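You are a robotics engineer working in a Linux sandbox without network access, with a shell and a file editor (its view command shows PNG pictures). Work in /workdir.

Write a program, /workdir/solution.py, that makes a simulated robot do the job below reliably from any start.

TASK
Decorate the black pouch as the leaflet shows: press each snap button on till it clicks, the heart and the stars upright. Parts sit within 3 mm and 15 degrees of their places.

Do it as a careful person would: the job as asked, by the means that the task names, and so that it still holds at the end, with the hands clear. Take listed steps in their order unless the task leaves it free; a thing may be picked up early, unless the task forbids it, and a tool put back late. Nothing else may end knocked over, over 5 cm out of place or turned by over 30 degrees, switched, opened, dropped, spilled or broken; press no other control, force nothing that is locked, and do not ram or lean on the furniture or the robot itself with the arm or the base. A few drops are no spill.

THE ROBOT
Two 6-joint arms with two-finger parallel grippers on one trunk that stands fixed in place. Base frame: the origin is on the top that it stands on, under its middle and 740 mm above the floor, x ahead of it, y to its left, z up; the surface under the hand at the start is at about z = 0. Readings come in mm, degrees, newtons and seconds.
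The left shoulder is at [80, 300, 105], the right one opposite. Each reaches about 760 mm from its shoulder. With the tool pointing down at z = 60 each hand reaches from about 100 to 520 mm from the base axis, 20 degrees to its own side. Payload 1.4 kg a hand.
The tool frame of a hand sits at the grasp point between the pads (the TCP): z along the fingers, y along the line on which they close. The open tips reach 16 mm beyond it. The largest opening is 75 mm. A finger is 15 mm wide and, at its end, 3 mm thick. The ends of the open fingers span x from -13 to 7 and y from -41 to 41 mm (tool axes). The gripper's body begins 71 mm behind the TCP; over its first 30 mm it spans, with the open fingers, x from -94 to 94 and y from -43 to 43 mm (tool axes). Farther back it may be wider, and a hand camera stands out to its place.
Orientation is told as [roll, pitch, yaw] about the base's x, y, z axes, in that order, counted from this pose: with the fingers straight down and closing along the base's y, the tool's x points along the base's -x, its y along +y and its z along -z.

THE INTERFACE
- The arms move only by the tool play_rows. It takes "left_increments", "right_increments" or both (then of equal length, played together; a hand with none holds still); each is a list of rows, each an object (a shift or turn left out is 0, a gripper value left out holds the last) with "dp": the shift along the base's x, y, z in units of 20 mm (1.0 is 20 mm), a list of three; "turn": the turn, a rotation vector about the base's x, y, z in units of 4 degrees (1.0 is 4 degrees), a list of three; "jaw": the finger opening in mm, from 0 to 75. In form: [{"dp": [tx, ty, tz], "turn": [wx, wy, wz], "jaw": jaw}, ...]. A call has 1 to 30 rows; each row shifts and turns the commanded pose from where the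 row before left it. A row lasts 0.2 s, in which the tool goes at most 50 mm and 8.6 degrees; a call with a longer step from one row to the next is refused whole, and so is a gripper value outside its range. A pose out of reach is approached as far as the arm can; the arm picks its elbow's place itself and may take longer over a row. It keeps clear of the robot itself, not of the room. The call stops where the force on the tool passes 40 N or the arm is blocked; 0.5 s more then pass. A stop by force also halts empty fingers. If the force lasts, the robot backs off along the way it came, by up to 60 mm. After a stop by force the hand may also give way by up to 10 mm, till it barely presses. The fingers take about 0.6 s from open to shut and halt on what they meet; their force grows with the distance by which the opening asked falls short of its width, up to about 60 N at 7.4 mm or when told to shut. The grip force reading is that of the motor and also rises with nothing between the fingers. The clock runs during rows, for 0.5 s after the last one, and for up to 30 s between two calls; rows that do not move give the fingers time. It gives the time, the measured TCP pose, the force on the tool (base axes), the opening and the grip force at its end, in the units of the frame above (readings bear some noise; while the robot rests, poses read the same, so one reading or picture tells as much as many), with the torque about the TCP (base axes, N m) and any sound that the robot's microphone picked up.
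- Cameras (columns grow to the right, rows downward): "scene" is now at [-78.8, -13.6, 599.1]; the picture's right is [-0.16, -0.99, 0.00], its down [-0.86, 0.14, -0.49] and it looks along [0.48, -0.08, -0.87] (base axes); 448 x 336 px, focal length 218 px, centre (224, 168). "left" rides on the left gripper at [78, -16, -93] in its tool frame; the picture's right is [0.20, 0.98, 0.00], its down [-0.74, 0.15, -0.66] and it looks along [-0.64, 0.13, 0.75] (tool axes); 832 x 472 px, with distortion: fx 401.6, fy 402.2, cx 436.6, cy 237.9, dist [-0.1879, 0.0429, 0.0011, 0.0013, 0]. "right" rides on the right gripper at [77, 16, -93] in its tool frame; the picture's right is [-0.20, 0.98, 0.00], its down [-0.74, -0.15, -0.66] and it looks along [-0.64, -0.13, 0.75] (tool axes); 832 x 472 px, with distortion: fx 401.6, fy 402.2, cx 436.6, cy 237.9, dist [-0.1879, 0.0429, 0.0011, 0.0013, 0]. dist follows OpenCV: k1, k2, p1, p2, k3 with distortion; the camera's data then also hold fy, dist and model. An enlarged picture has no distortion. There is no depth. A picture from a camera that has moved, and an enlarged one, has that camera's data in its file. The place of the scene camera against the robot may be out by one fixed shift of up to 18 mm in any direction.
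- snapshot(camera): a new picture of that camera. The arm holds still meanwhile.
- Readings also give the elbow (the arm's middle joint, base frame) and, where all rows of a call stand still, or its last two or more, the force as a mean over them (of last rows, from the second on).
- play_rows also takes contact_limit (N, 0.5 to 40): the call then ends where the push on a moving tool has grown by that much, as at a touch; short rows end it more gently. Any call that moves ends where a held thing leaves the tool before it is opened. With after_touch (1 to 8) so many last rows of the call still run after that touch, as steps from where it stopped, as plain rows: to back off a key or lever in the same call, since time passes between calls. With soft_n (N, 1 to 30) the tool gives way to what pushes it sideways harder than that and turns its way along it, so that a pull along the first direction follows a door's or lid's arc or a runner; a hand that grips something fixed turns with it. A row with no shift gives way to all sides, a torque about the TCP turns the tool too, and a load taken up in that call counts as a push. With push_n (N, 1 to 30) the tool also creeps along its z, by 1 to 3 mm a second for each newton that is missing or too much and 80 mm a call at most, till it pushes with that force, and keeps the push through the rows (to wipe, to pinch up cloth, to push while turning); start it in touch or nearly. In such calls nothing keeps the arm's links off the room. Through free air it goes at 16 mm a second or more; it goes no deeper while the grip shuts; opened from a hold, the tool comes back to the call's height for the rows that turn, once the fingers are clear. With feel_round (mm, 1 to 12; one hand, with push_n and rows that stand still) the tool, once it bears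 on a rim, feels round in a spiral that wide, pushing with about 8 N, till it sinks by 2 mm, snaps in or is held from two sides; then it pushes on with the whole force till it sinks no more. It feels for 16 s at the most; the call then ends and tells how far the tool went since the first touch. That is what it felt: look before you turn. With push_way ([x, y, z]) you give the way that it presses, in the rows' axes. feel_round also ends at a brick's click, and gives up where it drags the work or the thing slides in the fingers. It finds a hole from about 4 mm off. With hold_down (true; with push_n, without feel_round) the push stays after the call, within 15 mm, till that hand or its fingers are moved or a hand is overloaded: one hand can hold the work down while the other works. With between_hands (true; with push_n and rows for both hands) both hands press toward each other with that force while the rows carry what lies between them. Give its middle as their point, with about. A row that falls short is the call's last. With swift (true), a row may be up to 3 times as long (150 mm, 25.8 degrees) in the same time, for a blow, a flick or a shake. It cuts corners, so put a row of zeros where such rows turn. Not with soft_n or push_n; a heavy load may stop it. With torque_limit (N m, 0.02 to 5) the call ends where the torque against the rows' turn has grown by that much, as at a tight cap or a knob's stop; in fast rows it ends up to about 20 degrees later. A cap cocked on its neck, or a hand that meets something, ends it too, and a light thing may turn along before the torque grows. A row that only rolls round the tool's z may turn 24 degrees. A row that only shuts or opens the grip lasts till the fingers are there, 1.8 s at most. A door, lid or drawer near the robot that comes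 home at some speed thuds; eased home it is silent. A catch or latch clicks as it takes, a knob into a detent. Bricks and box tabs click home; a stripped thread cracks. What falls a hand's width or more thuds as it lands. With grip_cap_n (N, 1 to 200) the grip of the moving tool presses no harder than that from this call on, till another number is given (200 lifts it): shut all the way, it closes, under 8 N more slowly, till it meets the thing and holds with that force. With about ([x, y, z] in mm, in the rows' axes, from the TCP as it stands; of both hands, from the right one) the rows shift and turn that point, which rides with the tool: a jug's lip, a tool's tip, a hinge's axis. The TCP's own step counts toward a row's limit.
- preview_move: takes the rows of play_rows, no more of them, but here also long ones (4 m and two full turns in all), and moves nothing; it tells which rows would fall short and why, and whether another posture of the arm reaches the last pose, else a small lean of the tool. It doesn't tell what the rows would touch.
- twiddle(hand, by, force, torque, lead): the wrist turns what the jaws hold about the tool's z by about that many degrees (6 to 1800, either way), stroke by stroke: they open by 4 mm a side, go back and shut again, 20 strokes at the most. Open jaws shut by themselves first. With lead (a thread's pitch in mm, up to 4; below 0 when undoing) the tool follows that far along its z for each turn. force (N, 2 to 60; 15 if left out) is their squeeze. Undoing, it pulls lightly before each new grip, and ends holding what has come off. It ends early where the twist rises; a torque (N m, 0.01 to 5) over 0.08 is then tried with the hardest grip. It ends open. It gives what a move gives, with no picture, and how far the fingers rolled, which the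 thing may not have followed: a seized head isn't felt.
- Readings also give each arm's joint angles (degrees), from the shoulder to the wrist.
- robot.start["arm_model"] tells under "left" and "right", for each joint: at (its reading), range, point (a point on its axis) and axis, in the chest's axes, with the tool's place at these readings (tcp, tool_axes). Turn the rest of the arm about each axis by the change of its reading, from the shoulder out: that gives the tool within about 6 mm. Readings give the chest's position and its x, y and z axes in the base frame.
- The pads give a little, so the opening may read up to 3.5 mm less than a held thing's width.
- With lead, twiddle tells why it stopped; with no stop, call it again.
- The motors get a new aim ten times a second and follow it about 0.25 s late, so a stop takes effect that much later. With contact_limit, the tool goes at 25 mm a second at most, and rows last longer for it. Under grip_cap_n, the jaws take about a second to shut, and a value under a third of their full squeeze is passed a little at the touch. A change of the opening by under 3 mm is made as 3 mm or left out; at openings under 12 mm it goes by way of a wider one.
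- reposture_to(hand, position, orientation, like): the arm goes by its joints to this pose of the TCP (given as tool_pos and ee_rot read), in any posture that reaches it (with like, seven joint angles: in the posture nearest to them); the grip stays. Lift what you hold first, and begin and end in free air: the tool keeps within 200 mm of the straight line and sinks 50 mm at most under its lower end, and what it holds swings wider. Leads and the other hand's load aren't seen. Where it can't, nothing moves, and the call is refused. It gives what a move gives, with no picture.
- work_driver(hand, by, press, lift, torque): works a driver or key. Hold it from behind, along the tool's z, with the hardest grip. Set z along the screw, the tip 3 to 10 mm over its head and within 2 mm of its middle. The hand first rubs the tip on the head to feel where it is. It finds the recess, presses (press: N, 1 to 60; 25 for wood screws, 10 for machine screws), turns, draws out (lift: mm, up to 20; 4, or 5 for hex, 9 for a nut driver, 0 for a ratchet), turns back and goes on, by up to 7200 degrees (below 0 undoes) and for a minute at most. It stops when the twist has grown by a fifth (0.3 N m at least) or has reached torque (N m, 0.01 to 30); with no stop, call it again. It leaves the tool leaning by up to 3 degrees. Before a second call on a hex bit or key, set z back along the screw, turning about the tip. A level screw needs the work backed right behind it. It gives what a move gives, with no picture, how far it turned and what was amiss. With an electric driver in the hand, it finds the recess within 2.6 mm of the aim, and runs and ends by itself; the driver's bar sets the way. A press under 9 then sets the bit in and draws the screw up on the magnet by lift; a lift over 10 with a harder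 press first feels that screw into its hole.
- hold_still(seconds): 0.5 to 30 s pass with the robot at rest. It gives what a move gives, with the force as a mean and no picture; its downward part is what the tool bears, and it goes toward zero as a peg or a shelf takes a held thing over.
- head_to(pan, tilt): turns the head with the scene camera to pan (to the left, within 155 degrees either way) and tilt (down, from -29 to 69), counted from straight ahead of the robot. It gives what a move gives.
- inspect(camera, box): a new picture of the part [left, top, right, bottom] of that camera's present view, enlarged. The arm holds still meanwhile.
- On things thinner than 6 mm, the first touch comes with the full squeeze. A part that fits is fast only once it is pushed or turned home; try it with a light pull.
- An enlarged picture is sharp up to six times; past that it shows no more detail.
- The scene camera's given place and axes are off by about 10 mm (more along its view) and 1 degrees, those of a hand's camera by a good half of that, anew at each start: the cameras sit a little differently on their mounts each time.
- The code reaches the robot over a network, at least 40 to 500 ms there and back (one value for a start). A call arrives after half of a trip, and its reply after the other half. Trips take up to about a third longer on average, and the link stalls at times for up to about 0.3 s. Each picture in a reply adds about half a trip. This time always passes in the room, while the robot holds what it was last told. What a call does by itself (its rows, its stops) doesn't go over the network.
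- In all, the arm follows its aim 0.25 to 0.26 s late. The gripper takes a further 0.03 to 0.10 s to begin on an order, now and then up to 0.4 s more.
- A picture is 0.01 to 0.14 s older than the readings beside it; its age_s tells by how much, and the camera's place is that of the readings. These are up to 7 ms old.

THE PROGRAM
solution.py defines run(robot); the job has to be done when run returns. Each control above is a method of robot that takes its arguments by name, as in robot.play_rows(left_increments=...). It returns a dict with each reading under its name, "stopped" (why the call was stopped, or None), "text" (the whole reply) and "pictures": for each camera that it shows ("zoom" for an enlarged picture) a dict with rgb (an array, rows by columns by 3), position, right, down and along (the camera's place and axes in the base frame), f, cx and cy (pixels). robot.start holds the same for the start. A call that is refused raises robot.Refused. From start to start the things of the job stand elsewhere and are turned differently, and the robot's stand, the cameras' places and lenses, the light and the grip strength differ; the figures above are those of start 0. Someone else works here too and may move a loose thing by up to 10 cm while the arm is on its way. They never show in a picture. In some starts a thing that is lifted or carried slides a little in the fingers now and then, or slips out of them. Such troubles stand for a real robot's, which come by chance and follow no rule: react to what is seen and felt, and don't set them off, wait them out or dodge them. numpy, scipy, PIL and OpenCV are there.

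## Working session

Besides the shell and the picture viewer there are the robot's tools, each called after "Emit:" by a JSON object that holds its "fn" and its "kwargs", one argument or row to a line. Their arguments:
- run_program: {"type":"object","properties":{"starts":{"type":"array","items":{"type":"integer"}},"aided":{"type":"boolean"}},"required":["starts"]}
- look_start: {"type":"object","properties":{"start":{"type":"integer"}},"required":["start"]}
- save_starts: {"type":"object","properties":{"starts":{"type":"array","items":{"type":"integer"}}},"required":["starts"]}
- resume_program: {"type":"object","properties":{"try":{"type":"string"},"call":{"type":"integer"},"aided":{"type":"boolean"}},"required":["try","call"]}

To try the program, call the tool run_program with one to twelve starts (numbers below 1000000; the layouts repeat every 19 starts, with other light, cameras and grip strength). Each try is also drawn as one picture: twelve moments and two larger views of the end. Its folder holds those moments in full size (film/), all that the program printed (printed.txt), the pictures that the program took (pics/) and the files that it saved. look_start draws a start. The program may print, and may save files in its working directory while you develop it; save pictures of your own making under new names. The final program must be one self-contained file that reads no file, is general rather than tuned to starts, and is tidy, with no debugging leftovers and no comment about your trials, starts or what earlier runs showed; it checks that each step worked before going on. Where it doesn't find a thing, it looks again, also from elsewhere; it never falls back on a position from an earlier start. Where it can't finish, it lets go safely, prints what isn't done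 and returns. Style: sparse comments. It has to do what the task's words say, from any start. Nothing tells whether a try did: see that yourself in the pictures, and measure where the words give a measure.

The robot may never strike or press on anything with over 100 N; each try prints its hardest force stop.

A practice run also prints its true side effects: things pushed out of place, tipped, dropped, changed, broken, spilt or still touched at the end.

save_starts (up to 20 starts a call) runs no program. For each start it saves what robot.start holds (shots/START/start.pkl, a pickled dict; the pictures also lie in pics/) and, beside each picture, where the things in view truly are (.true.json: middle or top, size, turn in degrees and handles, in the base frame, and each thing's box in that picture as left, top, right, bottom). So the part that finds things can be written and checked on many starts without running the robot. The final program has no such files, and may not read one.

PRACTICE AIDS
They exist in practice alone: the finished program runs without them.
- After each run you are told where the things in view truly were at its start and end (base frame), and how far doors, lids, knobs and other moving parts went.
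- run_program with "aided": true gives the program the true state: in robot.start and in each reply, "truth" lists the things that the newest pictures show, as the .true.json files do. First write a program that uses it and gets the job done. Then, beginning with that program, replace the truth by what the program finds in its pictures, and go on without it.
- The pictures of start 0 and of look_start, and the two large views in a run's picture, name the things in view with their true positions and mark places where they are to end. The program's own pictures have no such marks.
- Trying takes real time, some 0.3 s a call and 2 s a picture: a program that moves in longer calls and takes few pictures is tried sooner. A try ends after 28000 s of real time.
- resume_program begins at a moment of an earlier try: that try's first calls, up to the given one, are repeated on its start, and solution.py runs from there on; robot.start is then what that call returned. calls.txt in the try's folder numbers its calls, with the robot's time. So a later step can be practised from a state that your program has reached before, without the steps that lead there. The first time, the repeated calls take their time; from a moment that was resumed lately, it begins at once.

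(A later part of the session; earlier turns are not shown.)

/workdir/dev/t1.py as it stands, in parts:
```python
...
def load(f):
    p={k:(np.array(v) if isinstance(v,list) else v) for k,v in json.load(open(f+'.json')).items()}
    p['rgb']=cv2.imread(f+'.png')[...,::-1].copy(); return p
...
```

```bash
cd /workdir && cat src/b_pouch.py src/c_finger.py src/d_button.py
```

```text
# ---------------------------------------------------------------- the pouch (x right, y up as on the leaflet, z from the table)

RIM, RIM_Z, SOCKET_TOP = 9.05, 13.7, 14.0
SEAM_X, SEAM_Y, SEAM_Z = 98.1, -58.7, 10.3
POUCH_HALF = np.array([105.0, 65.0])


def on_arc(degrees):
    return rz(degrees)[:2, 1] * 78.0 + [0, -30.0]


STEPS = [("heart", (0, 7.0)), ("star", (-28.0, -30.0)), ("star", (28.0, -30.0)),
         ("red", on_arc(75)), ("orange", on_arc(50)), ("yellow", on_arc(25)), ("green", on_arc(0)),
         ("teal", on_arc(-25)), ("blue", on_arc(-50)), ("purple", on_arc(-75))]
SOCKETS = np.array([[*place, SOCKET_TOP] for _, place in STEPS])


def seam_points():
    ys = np.arange(SEAM_Y + 4, 56, 1.5)
    xs = np.arange(-SEAM_X + 4, SEAM_X - 3, 1.5)
    points = [(s * SEAM_X, y, SEAM_Z) for s in (-1, 1) for y in ys] + [(x, SEAM_Y, SEAM_Z) for x in xs]
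    normals = [(s, 0, 0) for s in (-1, 1) for _ in ys] + [(0, -1, 0)] * len(xs)
    return np.array(points), np.array(normals, float)


SEAM, SEAM_OUT = seam_points()


def ring_map(view, camera, points, step):
    """How much each point of a level grid looks like the middle of a socket."""
    pixels = view.project(apply(inv(camera), points))
    level = np.log(view.sample(view.grey, pixels) + 8)
    level = cv2.GaussianBlur(level, (0, 0), 0.6 / step)
    gy, gx = np.gradient(level, step)
    gain = view.shows(pixels) / (np.hypot(gx, gy) + 0.08)
    offsets = grid((0, 0), (16, 16), step, 0)
    r = norm(offsets)
    band = np.exp(-0.5 * ((r - RIM) / 1.0) ** 2)
    kernel = (-unit(offsets) * (band / band.sum())[..., None]).astype(np.float32)
    round_edge = sum(cv2.filter2D((g * gain).astype(np.float32), -1, kernel[..., k]) for k, g in enumerate((gx, gy)))
    return round_edge


def match_pattern(spots, weights, slack):
    """Best fits of the sockets' pattern to spots: (score, turn and scale, shift), as complex numbers."""
    z = spots[:, 0] + 1j * spots[:, 1]
    w = SOCKETS[:, 0] + 1j * SOCKETS[:, 1]
    i, j = np.triu_indices(len(z), 1)
    a, b = np.nonzero(~np.eye(len(w), dtype=bool))
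    scale = (z[i] - z[j])[:, None] / (w[a] - w[b])
    pair, model = np.nonzero(np.abs(np.abs(scale) - 1) < slack)
    scale = scale[pair, model]
    shift = z[i[pair]] - scale * w[a[model]]
    miss = np.abs((scale[:, None] * w + shift[:, None])[..., None] - z)
    score = (weights * np.exp(-0.5 * (miss / 2.5) ** 2)).max(2).sum(1)
    fits = []
    for k in np.argsort(-score):
        if all(abs(shift[k] - s) > 8 or abs(scale[k] - c) > 0.15 for _, c, s in fits):
            fits.append((score[k], scale[k], shift[k]))
            if len(fits) == 4:
                break
    return fits


def pouch_marks(view, camera, bare, reach):
    """Rim and seam points seen near where a camera (posed in the pouch's frame) expects them."""
    ring = circle(32)
    rims = (SOCKETS[bare, None] + ring * RIM + [0, 0, RIM_Z - SOCKET_TOP]).reshape(-1, 3)
    points = np.r_[rims, SEAM]
    normals = np.r_[np.tile(ring, (len(bare), 1)), SEAM_OUT]
    owner = np.r_[np.repeat(bare, len(ring)), np.full(len(SEAM), -1)].astype(int)
    step = 0.2
    across = np.arange(-reach - 1, reach + 1.01, step)
    pixels = view.project(apply(inv(camera), points[:, None] + across[:, None] * normals[:, None]))
    inside = view.shows(pixels).all(1)
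    grey = ndimage.gaussian_filter1d(view.sample(view.grey, pixels), 1.0, axis=1)
    floor = grey[:, -5:].mean(1, keepdims=True) + 10
    rim = (grey[:, 3:-7] - grey[:, 7:-3]) / floor
    seam = (grey[:, 5:-5] - np.maximum(grey[:, :-10], grey[:, 10:])) / floor
    place, height = peaks(np.where(owner[:, None] < 0, seam, rim))
    seen = inside & (height > np.where(owner < 0, 0.35, 0.2))
    found = points + (across[5] + place * step)[:, None] * normals
    return points[seen], normals[seen], apply(inv(camera), found[seen]), owner[seen], owner[inside]


def fit_pouch(view, camera, bare, reaches=(3.0, 2.0, 1.2, 1.0), trust=(6.0, 2.0)):
    """Refine a camera's pose in the pouch's frame. Gives the pose and the share of each rim that fits."""
    start = camera
    spread = np.repeat(trust, 3)
    pivot = frame(None, (0, 0, 150.0))
    for reach in reaches:
        points, normals, rays, owner, expected = pouch_marks(view, camera, bare, reach)
        if len(points) < 25:
            return start, np.zeros(len(SOCKETS)), 0.0
        weight = np.where(owner < 0, 0.7, 1.0) / (0.2 * reach)

        def moved(x):
            return start @ pivot @ nudge(x) @ inv(pivot)

        def misses(x):
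            return ((on_plane(moved(x), rays, points[:, 2:]) - points) * normals).sum(1)

        x = twist(inv(pivot) @ inv(start) @ camera @ pivot)
        for _ in range(5):
            miss = misses(x)
            slope = np.array([(misses(x + d * 1e-3) - miss) / 1e-3 for d in np.eye(6)]).T
            w = weight / np.sqrt(1 + (miss * weight / 1.5) ** 2) / 2
            x -= np.linalg.lstsq(np.r_[slope * w[:, None], np.diag(1 / spread)], np.r_[miss * w, x / spread], rcond=None)[0]
        camera = moved(x)
    good = owner[np.abs(misses(x)) < 0.45]
    rims = np.bincount(good[good >= 0], minlength=len(SOCKETS)) / 32
    return camera, rims, (good < 0).sum() / 40


def search_pouch(view, camera, middle, half, bare, slack=0.12):
    """Look for the pouch in a part of the table. Gives fits as (quality, camera in the pouch's frame, rims)."""
    points = grid(middle, half, 1.0, SOCKET_TOP)
    rings = ring_map(view, camera, points, 1.0)
    top = (rings == ndimage.maximum_filter(rings, 15)) & (rings > 0.12)
    order = np.argsort(-rings[top])[:26]
    spots, weights = points[top][order], rings[top][order]
    fits = []
    if len(spots) < 2:
        return fits
    for _, scale, shift in match_pattern(spots, weights, slack):
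        pouch = frame(rz(np.degrees(np.angle(scale))), (shift.real, shift.imag, 0))
        guess = inv(pouch) @ camera
        guess[:3, 3] = (guess[:3, 3] - UP * SOCKET_TOP) / abs(scale) + UP * SOCKET_TOP
        pose, rims, seam = fit_pouch(view, guess, bare, (4.0, 4.0, 3.0, 2.0, 1.2, 1.0), (15.0, 3.0))
        fits.append((np.maximum(rims - 0.25, 0).sum() + seam, pose, rims))
    return sorted(fits, key=lambda fit: -fit[0])


# ---------------------------------------------------------------- the fingers (x, outward from the pad, z in the tool's frame)

TIP = 16.0
FINGER_END = np.array([(7, 0, 15.7), (7, 1.9, 15.7), (-5, 0, 15.7), (-5, 1.9, 15.7),
                       (7, 0, 0), (7, 5.8, 0), (-21, 0, 0), (-21, 5.8, 0)], float)
FINGER_ROOT = np.array([(7.5, 0, -9), (7.5, 8, -9), (8, 0, -45), (8, 28, -45), (-40, 0, -20), (-40, 12, -20)], float)


def finger(corners, gap, side):
    return (corners + [0, gap / 2, 0]) * [1, side, 1]


def hull_of(pixels):
    return cv2.convexHull(pixels.astype(np.float32), returnPoints=False)[:, 0]


def finger_outline(view, tool, gap, sides=(-1, 1)):
    points, normals = [], []
    for side in sides:
        corners = finger(FINGER_END, gap, side)
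        pixels = view.project(apply(tool, corners))
        hull = hull_of(pixels)
        for a, b in zip(hull, np.roll(hull, -1)):
            if max(corners[a, 2], corners[b, 2]) > 1:
                t = np.linspace(0.25, 0.75, 5) if abs(corners[a, 1] - corners[b, 1]) > 1 > abs(
                    corners[a, 2] - corners[b, 2]) else np.linspace(0.1, 0.9, 14)
                way = unit(pixels[b] - pixels[a])
                out = np.array([way[1], -way[0]])
                points.append(corners[a] + t[:, None] * (corners[b] - corners[a]))
                normals.append(np.tile(out * np.sign(out @ (pixels[a] - pixels.mean(0))), (len(t), 1)))
    return np.concatenate(points), np.concatenate(normals)


def behind_fingers(view, tool, gap, pixels, margin):
    """Which pixels the fingers cover, or come within margin (pixels) of."""
    covered = np.zeros(len(pixels), bool)
    for side in (-1, 1):
        corners = view.project(apply(tool, finger(np.r_[FINGER_END, FINGER_ROOT], gap, side)))
        hull = corners[hull_of(corners)]
        way = unit(np.roll(hull, -1, 0) - hull)
        out = np.c_[way[:, 1], -way[:, 0]]
        out *= np.sign(((hull - hull.mean(0)) * out).sum(1))[:, None]
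        covered |= (((pixels[:, None] - hull) * out).sum(2) < margin).all(1)
    return covered


def fit_fingers(view, tool, gap):
    """The tool's true pose in its camera's frame, from the fingertips against something light."""
    dark = -view.grey / np.percentile(view.grey, 70)
    scale = view.f[0] / norm(tool[:3, 3])
    shifts = grid((0, 0), (14, 14), 0.4, 0)[..., :2].reshape(-1, 1, 2) * scale
    tips, seen = [], []
    for side in (-1, 1):
        points, normals = finger_outline(view, tool, gap, [side])
        pixels = view.project(apply(tool, points)) + shifts
        step = view.sample(dark, pixels - 0.6 * scale * normals) - view.sample(dark, pixels + 0.6 * scale * normals)
        end = points[:, 2] > 15
        step = np.clip(step, -0.4, 0.4)
        tips.append(finger(FINGER_END[0], gap, side))
        seen.append(view.project(apply(tool, tips[-1])) + shifts[(step.mean(1) + step[:, end].mean(1)).argmax(), 0])
    spread = [5, 5, 5, 0.6, 0.6, 0.6]
    x = settle(lambda x: (view.project(apply(tool @ nudge(x), tips)) - seen).ravel() / scale, np.zeros(6), spread, 0.5, 8)
    return fit_outline(view, dark, tool @ nudge(x), lambda pose: finger_outline(view, pose, gap),
                       (1.5, 1.0, 0.7), spread, 0.08, tool)


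# ---------------------------------------------------------------- the buttons (origin at the stud's end, z through the face, y upright)

STUD = 3.0
MAT = np.array([0.82, 0.94, 1.0])
COLOURS = {"red": (352, 20, 0.45), "orange": (26, 15, 0.45), "yellow": (47, 14, 0.45), "green": (108, 34, 0.4),
           "teal": (176, 20, 0.52), "blue": (216, 22, 0.55), "purple": (263, 28, 0.36),
           "heart": (332, 20, 0.24), "star": (44, 26, 0.14)}


def hue_map(view, balance):
    hsv = cv2.cvtColor(view.rgb * balance.astype(np.float32), cv2.COLOR_RGB2HSV)
    return hsv[..., 0], hsv[..., 1] * hsv[..., 2] / (hsv[..., 2] + 25), hsv[..., 2]


def colour_map(hues, kind):
    """From 0 to 1: how surely each pixel has a button's colour."""
    hue, width, least = COLOURS[kind]
    near = np.clip(2.5 * (1.2 - np.abs(wrap(hues[0] - hue)) / width), 0, 1)
    return (near * np.clip(0.5 + (hues[1] / least - 1) * 1.2, 0, 1)).astype(np.float32)


def mat_balance(view):
    """Colour gains that take out a camera's cast, going by the mat."""
    hue, sat, value = hue_map(view, np.ones(3))
    mat = (hue > 150) & (hue < 225) & (sat > 0.06) & (sat < 0.4) & (value > 0.7 * np.percentile(value, 80))
    if mat.mean() < 0.08:
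        return np.ones(3)
    gain = MAT / np.median(view.rgb[mat], 0)
    return np.clip(gain / gain.mean(), 0.8, 1.25)


def rings(outline, levels):
    return np.array([outline * [scale, scale, 0] + [0, 0, z] for scale, z in levels])


def ring_axes(ring):
    along = unit(np.roll(ring, -1, 0) - np.roll(ring, 1, 0))
    return along, np.cross(along, UP)


def stack_outline(view, pose, stack):
    """The silhouette of like rings, one over the other."""
    along, out = ring_axes(stack[0])
    normals = picture_normals(view, pose, stack[len(stack) // 2], along, out)
    level = (view.project(apply(pose, stack)) * normals).sum(-1).argmax(0)
    return stack[level, np.arange(len(level))], normals


class Shape:
    """layers holds (rings, coloured) from the stud up."""

    def __init__(self, layers, period, rim):
        self.layers, self.period = layers, period
        stud = rings(circle(8), [(2.8, 0)])[0]
        self.hull = np.concatenate([stud, *rings(rim, [(1, STUD)]), *(s.reshape(-1, 3) for s, _ in layers)])
        self.middle = np.array([0, 0, 8.0])

    def draw(self, view, pose, low, scale, size):
        canvas = np.zeros((size, size), np.uint8)
        for stack, coloured in self.layers[::1 if inv(pose)[2, 3] > 8 else -1]:
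            pixels = np.clip((view.project(apply(pose, stack)) - low) * scale * 16, -3e4, 3e4).astype(np.int32)
            if self.period == 0:
                cv2.fillConvexPoly(canvas, cv2.convexHull(pixels.reshape(-1, 2)), coloured, shift=4)
                continue
            for t in np.linspace(0, 1, 9):
                cv2.fillPoly(canvas, [(pixels[0] * (1 - t) + pixels[-1] * t).astype(np.int32)], coloured, shift=4)
        return canvas

    def outline(self, view, pose):
        points, normals = stack_outline(view, pose, self.layers[-1][0])
        if self.period:
            keep = self.smooth
            return points[keep], normals[keep]
        eye = inv(pose)[:3, 3]
        if eye[2] < 0.2 * norm(eye):
            points, normals = points[:0], normals[:0]
        for ring, way in zip(self.layers[1][0], (-1, 1)):
            along, out = ring_axes(ring)
            near = (out * unit(eye - ring)).sum(1) > 0.2
            if near.any():
                points = np.r_[points, ring[near]]
                normals = np.r_[normals, picture_normals(view, pose, ring[near], along[near], way * UP)]
        return points, normals


def round_shape(band=(4.2, 9.8), dome=(8.9, 12.0, 16.0, 0.7)):
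    radius, base, top, power = dome
    cap = [(radius * r, base + (top - base) * (1 - r * r) ** power) for r in (1, .98, .95, .9, .84, .76, .66, .55, .4, .2)]
    ring = circle(64)
    return Shape([(rings(ring, [(10, STUD), (10, band[0])]), 0), (rings(ring, [(10, band[0]), (10, band[1])]), 1),
                  (rings(ring, [(10, band[1]), (10, base - 1)]), 0), (rings(ring, cap), 1)], 0, ring * 10)


def star_shape(outer=14.2, inner=6.8):
    corners = circle(10) @ rz(90).T * np.tile([outer, inner], 5)[:, None]
    t = np.arange(8)[:, None] / 8
    ring = np.concatenate([a + t * (b - a) for a, b in zip(corners, np.roll(corners, -1, 0))])
    shape = Shape([(rings(ring, [(1, STUD), (1, 13.0)]), 1)], 72, ring)
    shape.smooth = np.arange(80) % 8 > 0
    return shape


def heart_ring(width, height, lift):
    t = np.linspace(0, 2 * np.pi, 2000)
    curve = np.c_[-width * np.sin(t) ** 3, height * (13 * np.cos(t) - 5 * np.cos(2 * t) - 2 * np.cos(3 * t) - np.cos(4 * t)) / 16]
    length = np.r_[0, np.cumsum(norm(np.diff(curve, axis=0)))]
    at = np.arange(80) * length[-1] / 80
    return np.c_[np.interp(at, length, curve[:, 0]), np.interp(at, length, curve[:, 1]) + lift, np.zeros(80)]


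def heart_shape(face=(12.3, 12.3, 0.0), levels=((1, 11.5), (1, 13.3), (0.95, 14.0))):
    body = heart_ring(13.5, 13.5, 0.0)
    shape = Shape([(rings(body, [(1, STUD), (1, 11.0)]), 0), (rings(heart_ring(*face), levels), 1)], 360, body)
    shape.smooth = np.abs(wrap(np.arange(80), 40)) > 2
    return shape


SHAPES = {**dict.fromkeys(COLOURS, round_shape()), "star": star_shape(), "heart": heart_shape()}


def lying_turns(shape, tipped):
    """Ways in which a button may lie on the table."""
    spins = np.arange(0, shape.period or 1, 12)
    if tipped:
        turns = [rx(180) @ rz(spin) for spin in spins]
        return turns + [rz(a) @ rx(90) @ rz(spin) for a in range(0, 360, 15) for spin in spins[::3 if shape.period > 72 else 1]]
    leans = [np.eye(3)] + [turn(20 * way) for way in circle(6)]
    return [lean @ rz(spin) for lean in leans for spin in spins]


class Blob:
    """A patch of one colour in a picture, to be compared with a shape."""
    SIZE = 72

    def __init__(self, view, mask, depth):
        self.view = view
        self.middle = np.array([columns.mean(), rows.mean()])
        self.scale = self.SIZE / 54 * depth / view.f[0] / norm(view.rays(self.middle))
        self.low = self.middle - self.SIZE / 2 / self.scale
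        self.pixels = grid((35.5, 35.5), (35.5, 35.5), 1, 0)[..., :2] / self.scale + self.low
        self.mask = view.sample(mask.astype(np.float32), self.pixels) > 0.5
        self.hidden = ~view.shows(self.pixels, 0)

    def draw(self, shape, pose):
        return (shape.draw(self.view, pose, self.low, self.scale, self.SIZE) > 0) & ~self.hidden

    def overlap(self, shape, pose):
        drawn = self.draw(shape, pose)
        return (drawn & self.mask).sum() / max(1, (drawn | (self.mask & ~self.hidden)).sum())

    def centred(self, shape, pose):
        """The pose shifted so that the shape's picture has the blob's middle."""
        rows, columns = np.nonzero(self.draw(shape, pose))
        if len(rows) < 10:
            return pose
        off = np.diff(self.view.rays([np.array([columns.mean(), rows.mean()]) / self.scale + self.low, self.middle]), axis=0)[0]
        return shifted(pose, off * pose[2, 3])


def fit_button(view, image, shape, pose, spread, fingers=None, reaches=(2.5, 1.5, 1.0, 0.6, 0.5)):
    """Fit a shape to a colour map. fingers is the tool in the camera's frame and its opening."""
    about = frame(None, shape.middle)

    def outline(at):
        at = at @ inv(about)
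        points, normals = shape.outline(view, at)
        free = np.ones(len(points), bool)
        if fingers:
            free = ~behind_fingers(view, *fingers, view.project(apply(at, points)), 0.8 * view.f[0] / at[2, 3])
        return points[free] - shape.middle, normals[free]

    pose, share = fit_outline(view, image, pose @ about, outline, reaches, spread, 0.12)
    return pose @ inv(about), share


def measure_button(view, image, mask, shape, camera, floor=0.0, tipped=False):
    """The pose (in the camera's frame) of the button that a mask shows, and how well it fits, up to 1."""
    place = on_plane(camera, view.rays([columns.mean(), rows.mean()]), floor + 10)
    blob = Blob(view, mask, apply(inv(camera), place)[2])
    guesses = []
    for rot in lying_turns(shape, tipped):
        pose = blob.centred(shape, inv(camera) @ frame(rot, place - rot @ shape.middle))
        guesses.append((blob.overlap(shape, pose), pose))
    fits = []
    for _, pose in sorted(guesses, key=lambda guess: -guess[0])[:5]:
        pose, share = fit_button(view, image, shape, pose, [8, 8, 8, 10, 10, 10], reaches=(3, 3, 2, 1.5, 1, 0.6, 0.5))
        fits.append((0.5 * share + 0.5 * blob.overlap(shape, pose), pose))
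    quality, pose = max(fits, key=lambda fit: fit[0])
    return pose, quality


def patches(image, close):
    """Connected patches of a colour map as (mask, middle, area), gaps of close pixels bridged."""
    solid = (image > 0.5).astype(np.uint8)
    size = 2 * int(close / 2) + 1
    joined = cv2.dilate(solid, cv2.getStructuringElement(cv2.MORPH_ELLIPSE, (size, size)))
    count, labels = cv2.connectedComponents(joined)
    labels *= solid
    areas = np.bincount(labels.ravel(), minlength=count)
    for k in 1 + np.argsort(-areas[1:])[:40]:
        if areas[k] > 4:
            mask = labels == k
            yield mask, np.array(np.nonzero(mask)).mean(1)[::-1], areas[k]
```

```bash
cd /workdir && cat src/f_arm.py dev/dbg.py dev/lib.py dev/mont.py; ls dev/e*.py; cat dev/t7.py
```

```text
# ---------------------------------------------------------------- an arm with its camera

def stance_of(hand, pose):
    """Azimuth and radius of the hand's root, height of the TCP, pitch, sway and roll."""
    q = joints_for(hand, pose)
    root = pose[:3, 3] - pose[:3, :3] @ TCP - foot(hand)
    return np.array([q[0], norm(root[:2]), pose[2, 3], q[1:4].sum() - 180, q[4], q[5]])


def stance_pose(hand, stance):
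    azimuth, radius, height, pitch, sway, roll = stance
    rot = rz(azimuth) @ ry(pitch) @ rx(sway) @ rz(roll) @ DOWN
    place = foot(hand) + rz(azimuth)[:, 0] * radius + rot @ TCP
    return frame(rot, (*place[:2], height))


def between(a, b, t):
    return frame(turn(t * turn_of(b @ inv(a))) @ a[:3, :3], a[:3, 3] + t * (b[:3, 3] - a[:3, 3]))


def rows_along(poses):
    return [{"dp": ((b[:3, 3] - a[:3, 3]) / 20).tolist(), "turn": (turn_of(b @ inv(a)) / 4).tolist()}
            for a, b in zip(poses, poses[1:])]


class Arm:
    """Poses are true ones unless named read; the joints' errors are learnt from what the camera sees."""

    def __init__(self, link, hand):
        self.link, self.hand = link, hand
        self.offsets = np.zeros(6)
        self.sights = []
        view = View(link.robot.start["pictures"][hand])
        self.eye = self.eye_read = inv(self.read()) @ view.pose
        self.balance = mat_balance(view)

    def reading(self, name):
        return self.link.state[f"{self.hand}_{name}"]

    def read(self):
        rot = Rotation.from_euler("xyz", self.reading("ee_rot"), degrees=True).as_matrix()
        return frame(rot @ DOWN, self.reading("tool_pos"))

    def corrected(self, pose, offsets):
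        q = joints_for(self.hand, pose)
        return pose if q is None else tool_at(self.hand, q + offsets)

    def pose(self):
        return self.corrected(self.read(), self.offsets)

    def aim(self, pose):
        return self.corrected(pose, -self.offsets)

    def camera(self, view):
        return self.corrected(view.pose @ inv(self.eye_read), self.offsets) @ self.eye

    def fingers(self):
        return inv(self.eye), self.reading("finger_gap")

    def learn(self, view, thing, key, height, flat):
        """Note a thing's pose in the camera's frame; things with the same key haven't moved."""
        q = joints_for(self.hand, view.pose @ inv(self.eye_read))
        self.sights = self.sights[-39:] + [(q, self.eye @ thing, key, height, flat)]

        def misses(offsets):
            out, first = [], {}
            for q, held, key, height, flat in self.sights:
                pose = tool_at(self.hand, q + offsets) @ held
                before = first.setdefault(key, pose)
                out += [pose[2, 3] - height, *(pose - before)[:2, 3]]
                if flat:
                    out += [*(pose[:2, 2] * 130), (pose[:3, 0] @ before[:3, 1]) * 130]
            return np.array(out)

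        self.offsets = settle(misses, self.offsets, [1.5, 2, 2, 2, 2, 2], 1.2, 3)

    def play(self, rows, **options):
        """Play rows; False if they fell short."""
        for k in range(0, len(rows), 30):
            reply = self.link.call("play_rows", **{f"{self.hand}_increments": rows[k:k + 30]}, **options)
            if reply["stopped"] or "out of reach" in reply["text"]:
                return False
        return True

    def follow(self, path, step, jaw=None, rest=1, **options):
        """Go along path(t), t from 0 to 1, easing in and out, in rows of about step mm."""
        marks = [path(t) for t in np.linspace(0, 1, 13)]
        size = max(max(norm(b[:3, 3] - a[:3, 3]) / step, norm(turn_of(b @ inv(a))) / 7.5) for a, b in zip(marks, marks[1:]))
        count = max(1, int(np.ceil(12 * size)))
        weights = np.r_[0.4, np.ones(count), 0.4] if count > 2 else np.ones(count)
        poses = [self.read()] + [self.aim(path(t)) for t in np.cumsum(weights) / weights.sum()]
        rows = rows_along(poses) + [{} for _ in range(rest)]
        if jaw is not None:
            rows[0]["jaw"] = float(jaw)
        return self.play(rows, **options)

    def glide(self, goal, step=20.0, **options):
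        start = self.pose()
        return self.follow(lambda t: between(start, goal, t), step, **options)

    def swing(self, goal, step=35.0, **options):
        a, b = stance_of(self.hand, self.pose()), stance_of(self.hand, goal)
        return self.follow(lambda t: stance_pose(self.hand, a + t * (b - a)), step, **options)

    def jaw(self, opening, **options):
        self.play([{"jaw": float(opening)}, {}], **options)

    def look(self):
        return self.link.picture("snapshot", self.hand)

    def zoom(self, wide, point, half):
        """An enlarged picture round a point in the camera's frame, half mm high to each side."""
        size = np.array([wide.size[0] / wide.size[1], 1]) * max(half * wide.f[0] / point[2], wide.size[1] / 12)
        size *= min(1, (wide.size[1] - 2) / 2 / size[1])
        middle = np.clip(wide.project(point), size, wide.size - size)
        return self.link.picture("inspect", self.hand, box=[int(v) for v in np.r_[middle - size, middle + size]])


class Link:
    """The robot and its latest readings."""

    def __init__(self, robot):
        self.robot, self.state = robot, robot.start

    def call(self, control, **arguments):
        self.state = getattr(self.robot, control)(**arguments)
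        return self.state

    def picture(self, control, camera, **arguments):
        pictures = getattr(self.robot, control)(camera=camera, **arguments)["pictures"]
        return View(pictures["zoom" if control == "inspect" else camera])


import pickle,time
np.set_printoptions(precision=2, suppress=True, linewidth=200)
LOG=[]
class Spy:
    def __init__(s,robot): s._r=robot; s.start=robot.start; s.Refused=robot.Refused; s.truth=robot.start.get('truth',[]); s.n=0; LOG.append(('start',{},robot.start))
    def __getattr__(s,name):
        def f(**k):
            r=getattr(s._r,name)(**k); s.n+=1
            LOG.append((name,k,r))
            if r.get('truth'): s.truth=r['truth']
            return r
        return f
def note(tag,**k): LOG.append(('note:'+tag,k,{}))
def dump(): pickle.dump(LOG,open('log.pkl','wb'))
def extra(r): return [l for l in r['text'].split('\n') if not l.startswith(('left_','right_','left joints','right joints','time','chest','head'))]
import pickle,glob,sys,time,json
for f in sorted(glob.glob('src/[a-w]_*.py')): exec(open(f).read())
np.set_printoptions(precision=2, suppress=True, linewidth=200)
def read_pose(r,h): return frame(Rotation.from_euler('xyz',r[h+'_ee_rot'],degrees=True).as_matrix()@DOWN,r[h+'_tool_pos'])
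def notes(run,tag):
    L=pickle.load(open(run+'/log.pkl','rb')); pics=[]
    for n,k,r in L:
        if r.get('pictures') and n!='start': pics.append(list(r['pictures'].values())[0])
        if n=='note:'+tag: yield k,pics[-3:]
def overlay(v,pts,size=320,centre=None,half=None,text=''):
    px=v.project(pts); c=(px.max(0)+px.min(0))/2 if centre is None else centre; half=half or np.ptp(px,axis=0).max()*.65
    s=size/2/half; M=np.array([[s,0,size/2-s*c[0]],[0,s,size/2-s*c[1]]])
    im=cv2.warpAffine(v.rgb[...,::-1].astype(np.uint8),M,(size,size),flags=cv2.INTER_LINEAR)
    for a in px*s+M[:,2]: cv2.circle(im,tuple((a*16).round().astype(int).tolist()),14,(0,255,0) if 'star' in text or 'red' in text or 'heart' in text else (0,0,255),-1,cv2.LINE_AA,4)
    cv2.putText(im,text,(2,12),0,.42,(255,255,255),3); cv2.putText(im,text,(2,12),0,.42,(0,0,0),1); return im
def sheet(ims,cols,out='pics/a.png'):
    ims=list(ims)+[np.zeros_like(ims[0])]*(-len(ims)%cols)
    cv2.imwrite(out,np.vstack([np.hstack(ims[i:i+cols]) for i in range(0,len(ims),cols)]))
import sys,glob
from PIL import Image, ImageDraw
def mont(files,out,cols=2,w=832):
    ims=[Image.open(f).convert('RGB') for f in files]
    ims=[i.resize((w,int(i.height*w/i.width)),Image.LANCZOS) if i.width!=w else i for i in ims]
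    h=max(i.height for i in ims)
    W=Image.new('RGB',(w*cols,h*((len(ims)+cols-1)//cols)))
    for k,(i,f) in enumerate(zip(ims,files)):
        ImageDraw.Draw(i).text((3,3),f.split('/')[-1][:-4],fill=(255,0,0))
        W.paste(i,(w*(k%cols),h*(k//cols)))
    W.save(out)
if __name__=='__main__':
    mont(sys.argv[4:],sys.argv[1],int(sys.argv[2]),int(sys.argv[3]))
dev/e1.py
dev/e2.py
dev/e3.py
dev/e4.py
dev/e5.py
exec(open('dev/lib.py').read())
ims=[];F=[]
for k,pics in notes('runs/010_start9','button'):
    v=View(pics[-1]); hues=hue_map(v,k['balance'])
    best=None
    for kind in ([k['name']] if k['name']!='round' else list(COLOURS)[:7]):
        im=colour_map(hues,kind)
        for m,c,a in patches(im,25):
            if best is None or a>best[0]: best=(a,kind,im,m)
            break
    if best is None: continue
    a,kind,im,m=best; t0=time.time()
    pose,q=measure_button(v,im,m,SHAPES[kind],k['cam'])
    W=k['cam']@pose
    print(kind,round(q,2),W[:3,3]-k['P']*[1,1,0],W[:3,2],heading(W[:3,0]).round(1),round(time.time()-t0,1))
    ims.append(overlay(v,apply(pose,SHAPES[kind].outline(v,pose)[0]),text=f'{kind} {q:.2f}'))
    F.append(dict(v=v,im=im,kind=kind,pose=pose,q=q,cam=k['cam']))
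sheet(ims,5); pickle.dump(F,open('dev/fits.pkl','wb'))
```

```bash
cd /workdir && cat dev/e5.py; cat dev/e3.py; python3 - <<'E'
import json
for s in (5,9):
    d=json.load(open(f'shots/{s}/pics/000_scene.true.json'))
    print(s)
    for t in (d if isinstance(d,list) else d.get('things',d)): print(t)
E
ls runs/010_start9; ls shots/5 shots/5/pics
```

```text
def run(robot):
    robot=Spy(robot); link=Link(robot)
    T=robot.truth
    def near(name,h): return min([t for t in T if t['name'].startswith(name)],key=lambda t:abs(norm(np.array(t['centre'])-foot(h))-330))
    try:
      for h in ('right','left'):
        arm=Arm(link,h)
        arm.swing(stance_pose(h,[0,260,70,0,0,0]))
        w=arm.look()
        for gap in (75,40,10):
            arm.jaw(gap)
            z=arm.zoom(w,inv(arm.eye)[:3,3]+inv(arm.eye)[:3,2]*8,32); note('fingers',h=h,gap=arm.reading('finger_gap'),X=inv(arm.eye_read))
            if gap==75: tool,q=fit_fingers(z,inv(arm.eye_read),arm.reading('finger_gap')); print(h,'fingers',q,twist(arm.eye_read@tool))
        arm.eye=inv(tool); arm.jaw(60)
        for name in (('heart','star','round') if h=='right' else ('round',)):
            P=np.array(near(name,h)['centre']); az=heading(P-foot(h))
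            for roll,z,back in ((0,70,0),(-70,50,0),(70,50,0),(0,45,-35),(0,40,15)):
                R=rz(az+roll)@DOWN
                goal=frame(R,P*[1,1,0]+[0,0,z]+R[:,0]*(back-(z-20)*.4))
                if not arm.swing(goal): print('short',extra(link.state))
                w=arm.look(); zz=arm.zoom(w,apply(inv(arm.camera(w)),P),30); note('button',name=name,h=h,cam=arm.camera(w),P=P,balance=arm.balance)
            arm.glide(shifted(arm.pose(),UP*30))
        arm.swing(stance_pose(h,[100*SIDE[h],220,110,0,0,0]))
    finally: dump()
def run(robot):
    b=Bot(robot)
    c=np.array([t for t in robot.start['truth'] if t['name']=='leather pouch'][0]['centre'])
    rng=np.random.default_rng(1)
    b.show=lambda *a:None
    for h,sg in(('right',-1),('left',1)):
        home=b.cmd[h]
        az=np.degrees(np.arctan2(c[1]-sg*300,c[0]-60))
        for k in range(12):
            yaw=az+[0,0,-80,-40,40,80,0,0,-60,60,0,0][k]; z=[110,60,70,70,70,70,45,45,50,50,90,60][k]
            d=np.array([np.cos(np.radians(yaw)),np.sin(np.radians(yaw)),0])
            p=c+d*(z*.35+5)+rng.uniform(-15,15,3); p[2]=z
            b.move(h,p,rpy([0,0,yaw]),jaw=75 if k!=11 else 20,still=1,tag='mv')
            b.rec('view',robot.snapshot(camera=h))
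        b.move(h,b.cmd[h][0]+[0,0,50]); b.move(h,*home)
    b.save()
5
{'name': 'leather pouch', 'centre': [305.0, -40.0, 7.0], 'size': [210.0, 130.0, 14.0], 'yaw': -90.0, 'tilt': 0, 'foot_top_z': [0.0, 14.0], 'box': [202, 135, 268, 171]}
{'name': 'round snap button', 'centre': [180.0, 17.0, 8.0], 'size': [20.0, 20.0, 16.0], 'yaw': 18.0, 'tilt': 0, 'foot_top_z': [0.0, 16.0], 'box': [213, 183, 219, 190]}
{'name': 'star snap button', 'centre': [411.0, -7.0, 6.0], 'size': [27.0, 26.0, 13.0], 'yaw': 50.0, 'tilt': 0, 'foot_top_z': [0.0, 13.0], 'box': [222, 123, 229, 130]}
{'name': 'round snap button', 'centre': [411.0, -58.0, 8.0], 'size': [20.0, 20.0, 16.0], 'yaw': 132.0, 'tilt': 0, 'foot_top_z': [0.0, 16.0]}
{'name': 'round snap button', 'centre': [210.0, 279.0, 8.0], 'size': [20.0, 20.0, 16.0], 'yaw': 152.0, 'tilt': 0, 'foot_top_z': [0.0, 16.0], 'box': [128, 173, 135, 180]}
{'name': 'round snap button', 'centre': [81.0, 111.0, 8.0], 'size': [20.0, 20.0, 16.0], 'yaw': 132.0, 'tilt': 0, 'foot_top_z': [0.0, 16.0], 'box': [177, 215, 185, 223]}
{'name': 'round snap button', 'centre': [416.0, -150.0, 8.0], 'size': [20.0, 20.0, 16.0], 'yaw': 22.0, 'tilt': 0, 'foot_top_z': [0.0, 16.0]}
{'name': 'round snap button', 'centre': [209.0, -152.0, 8.0], 'size': [20.0, 20.0, 16.0], 'yaw': 116.0, 'tilt': 0, 'foot_top_z': [0.0, 16.0], 'box': [268, 176, 275, 183]}
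{'name': 'heart snap button', 'centre': [423.0, -228.0, 7.0], 'size': [27.0, 25.0, 14.0], 'yaw': 61.0, 'tilt': 18, 'foot_top_z': [-3.0, 18.0], 'box': [283, 123, 291, 130]}
{'name': 'star snap button', 'centre': [83.0, -134.0, 6.0], 'size': [27.0, 26.0, 13.0], 'yaw': 127.0, 'tilt': 0, 'foot_top_z': [0.0, 13.0], 'box': [263, 215, 273, 224]}
{'name': 'round snap button', 'centre': [161.0, -33.0, 8.0], 'size': [20.0, 20.0, 16.0], 'yaw': -36.0, 'tilt': 0, 'foot_top_z': [0.0, 16.0], 'box': [229, 190, 236, 197]}
{'name': 'spare snap button', 'centre': [318.0, -260.0, 17.0], 'size': [20.0, 20.0, 16.0], 'yaw': -90.0, 'tilt': 0, 'foot_top_z': [9.0, 25.0], 'box': [298, 146, 305, 152]}
{'name': 'spare snap button', 'centre': [318.0, 224.0, 17.0], 'size': [20.0, 20.0, 16.0], 'yaw': -90.0, 'tilt': 0, 'foot_top_z': [9.0, 25.0], 'box': [152, 143, 158, 149]}
{'name': 'button board', 'centre': [295.0, -260.0, 6.0], 'size': [140.0, 96.0, 12.0], 'yaw': -90.0, 'tilt': 0, 'foot_top_z': [0.0, 12.0], 'box': [278, 143, 327, 171]}
{'name': 'button board', 'centre': [295.0, 180.0, 6.0], 'size': [140.0, 96.0, 12.0], 'yaw': -90.0, 'tilt': 0, 'foot_top_z': [0.0, 12.0], 'box': [143, 140, 191, 168]}
{'name': 'leaflet', 'centre': [567.0, -14.0, 133.0], 'size': [420.0, 193.0, 265.0], 'yaw': -90.0, 'tilt': 0, 'foot_top_z': [0.0, 265.0], 'box': [159, 13, 301, 116]}
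9
{'name': 'leather pouch', 'centre': [305.0, 60.0, 7.0], 'size': [210.0, 130.0, 14.0], 'yaw': -90.0, 'tilt': 0, 'foot_top_z': [0.0, 14.0], 'box': [175, 137, 231, 168]}
{'name': 'star snap button', 'centre': [396.0, 228.0, 6.0], 'size': [27.0, 26.0, 13.0], 'yaw': -25.0, 'tilt': 0, 'foot_top_z': [0.0, 13.0]}
{'name': 'round snap button', 'centre': [139.0, 136.0, 8.0], 'size': [20.0, 20.0, 16.0], 'yaw': 41.0, 'tilt': 0, 'foot_top_z': [0.0, 16.0], 'box': [177, 190, 184, 196]}
{'name': 'round snap button', 'centre': [69.0, 148.0, 8.0], 'size': [20.0, 20.0, 16.0], 'yaw': 43.0, 'tilt': 0, 'foot_top_z': [0.0, 16.0], 'box': [172, 210, 179, 217]}
{'name': 'round snap button', 'centre': [398.0, 183.0, 8.0], 'size': [20.0, 20.0, 16.0], 'yaw': -7.0, 'tilt': 0, 'foot_top_z': [0.0, 16.0]}
{'name': 'round snap button', 'centre': [422.0, -60.0, 8.0], 'size': [20.0, 20.0, 16.0], 'yaw': -22.0, 'tilt': 0, 'foot_top_z': [0.0, 16.0]}
{'name': 'round snap button', 'centre': [352.0, -261.0, 8.0], 'size': [20.0, 20.0, 16.0], 'yaw': 120.0, 'tilt': 0, 'foot_top_z': [0.0, 16.0]}
{'name': 'heart snap button', 'centre': [183.0, -126.0, 7.0], 'size': [27.0, 25.0, 14.0], 'yaw': 14.0, 'tilt': 18, 'foot_top_z': [-3.0, 18.0], 'box': [250, 176, 257, 183]}
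{'name': 'star snap button', 'centre': [397.0, -126.0, 6.0], 'size': [27.0, 26.0, 13.0], 'yaw': 57.0, 'tilt': 0, 'foot_top_z': [0.0, 13.0]}
{'name': 'spare snap button', 'centre': [318.0, 324.0, 17.0], 'size': [20.0, 20.0, 16.0], 'yaw': -90.0, 'tilt': 0, 'foot_top_z': [9.0, 25.0]}
{'name': 'button board', 'centre': [295.0, 280.0, 6.0], 'size': [140.0, 96.0, 12.0], 'yaw': -90.0, 'tilt': 0, 'foot_top_z': [0.0, 12.0], 'box': [125, 144, 166, 168]}
{'name': 'button board', 'centre': [295.0, -160.0, 6.0], 'size': [140.0, 96.0, 12.0], 'yaw': -90.0, 'tilt': 0, 'foot_top_z': [0.0, 12.0], 'box': [241, 141, 280, 165]}
{'name': 'leaflet', 'centre': [572.0, 129.0, 133.0], 'size': [420.0, 193.0, 265.0], 'yaw': -88.0, 'tilt': 0, 'foot_top_z': [0.0, 265.0], 'box': [123, 30, 237, 123]}
{'name': 'suede tassel', 'centre': [649.0, -270.0, 305.0], 'size': [31.0, 124.0, 30.0], 'yaw': -96.0, 'tilt': 90, 'foot_top_z': [242.0, 367.0], 'box': [286, 1, 299, 37]}
{'name': 'suede tassel', 'centre': [649.0, -360.0, 305.0], 'size': [31.0, 124.0, 30.0], 'yaw': -91.0, 'tilt': 90, 'foot_top_z': [242.0, 367.0], 'box': [320, 1, 327, 12]}
{'name': 'suede tassel', 'centre': [649.0, -450.0, 305.0], 'size': [31.0, 124.0, 30.0], 'yaw': -86.0, 'tilt': 90, 'foot_top_z': [242.0, 367.0], 'box': [345, 0, 355, 15]}
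calls.txt
film
film.png
log.pkl
pics
printed.txt
solution.py
shots/5:
pics
start.pkl

shots/5/pics:
000_left.json
000_left.png
000_left.true.json
000_right.json
000_right.png
000_right.true.json
000_scene.json
000_scene.png
000_scene.true.json
```

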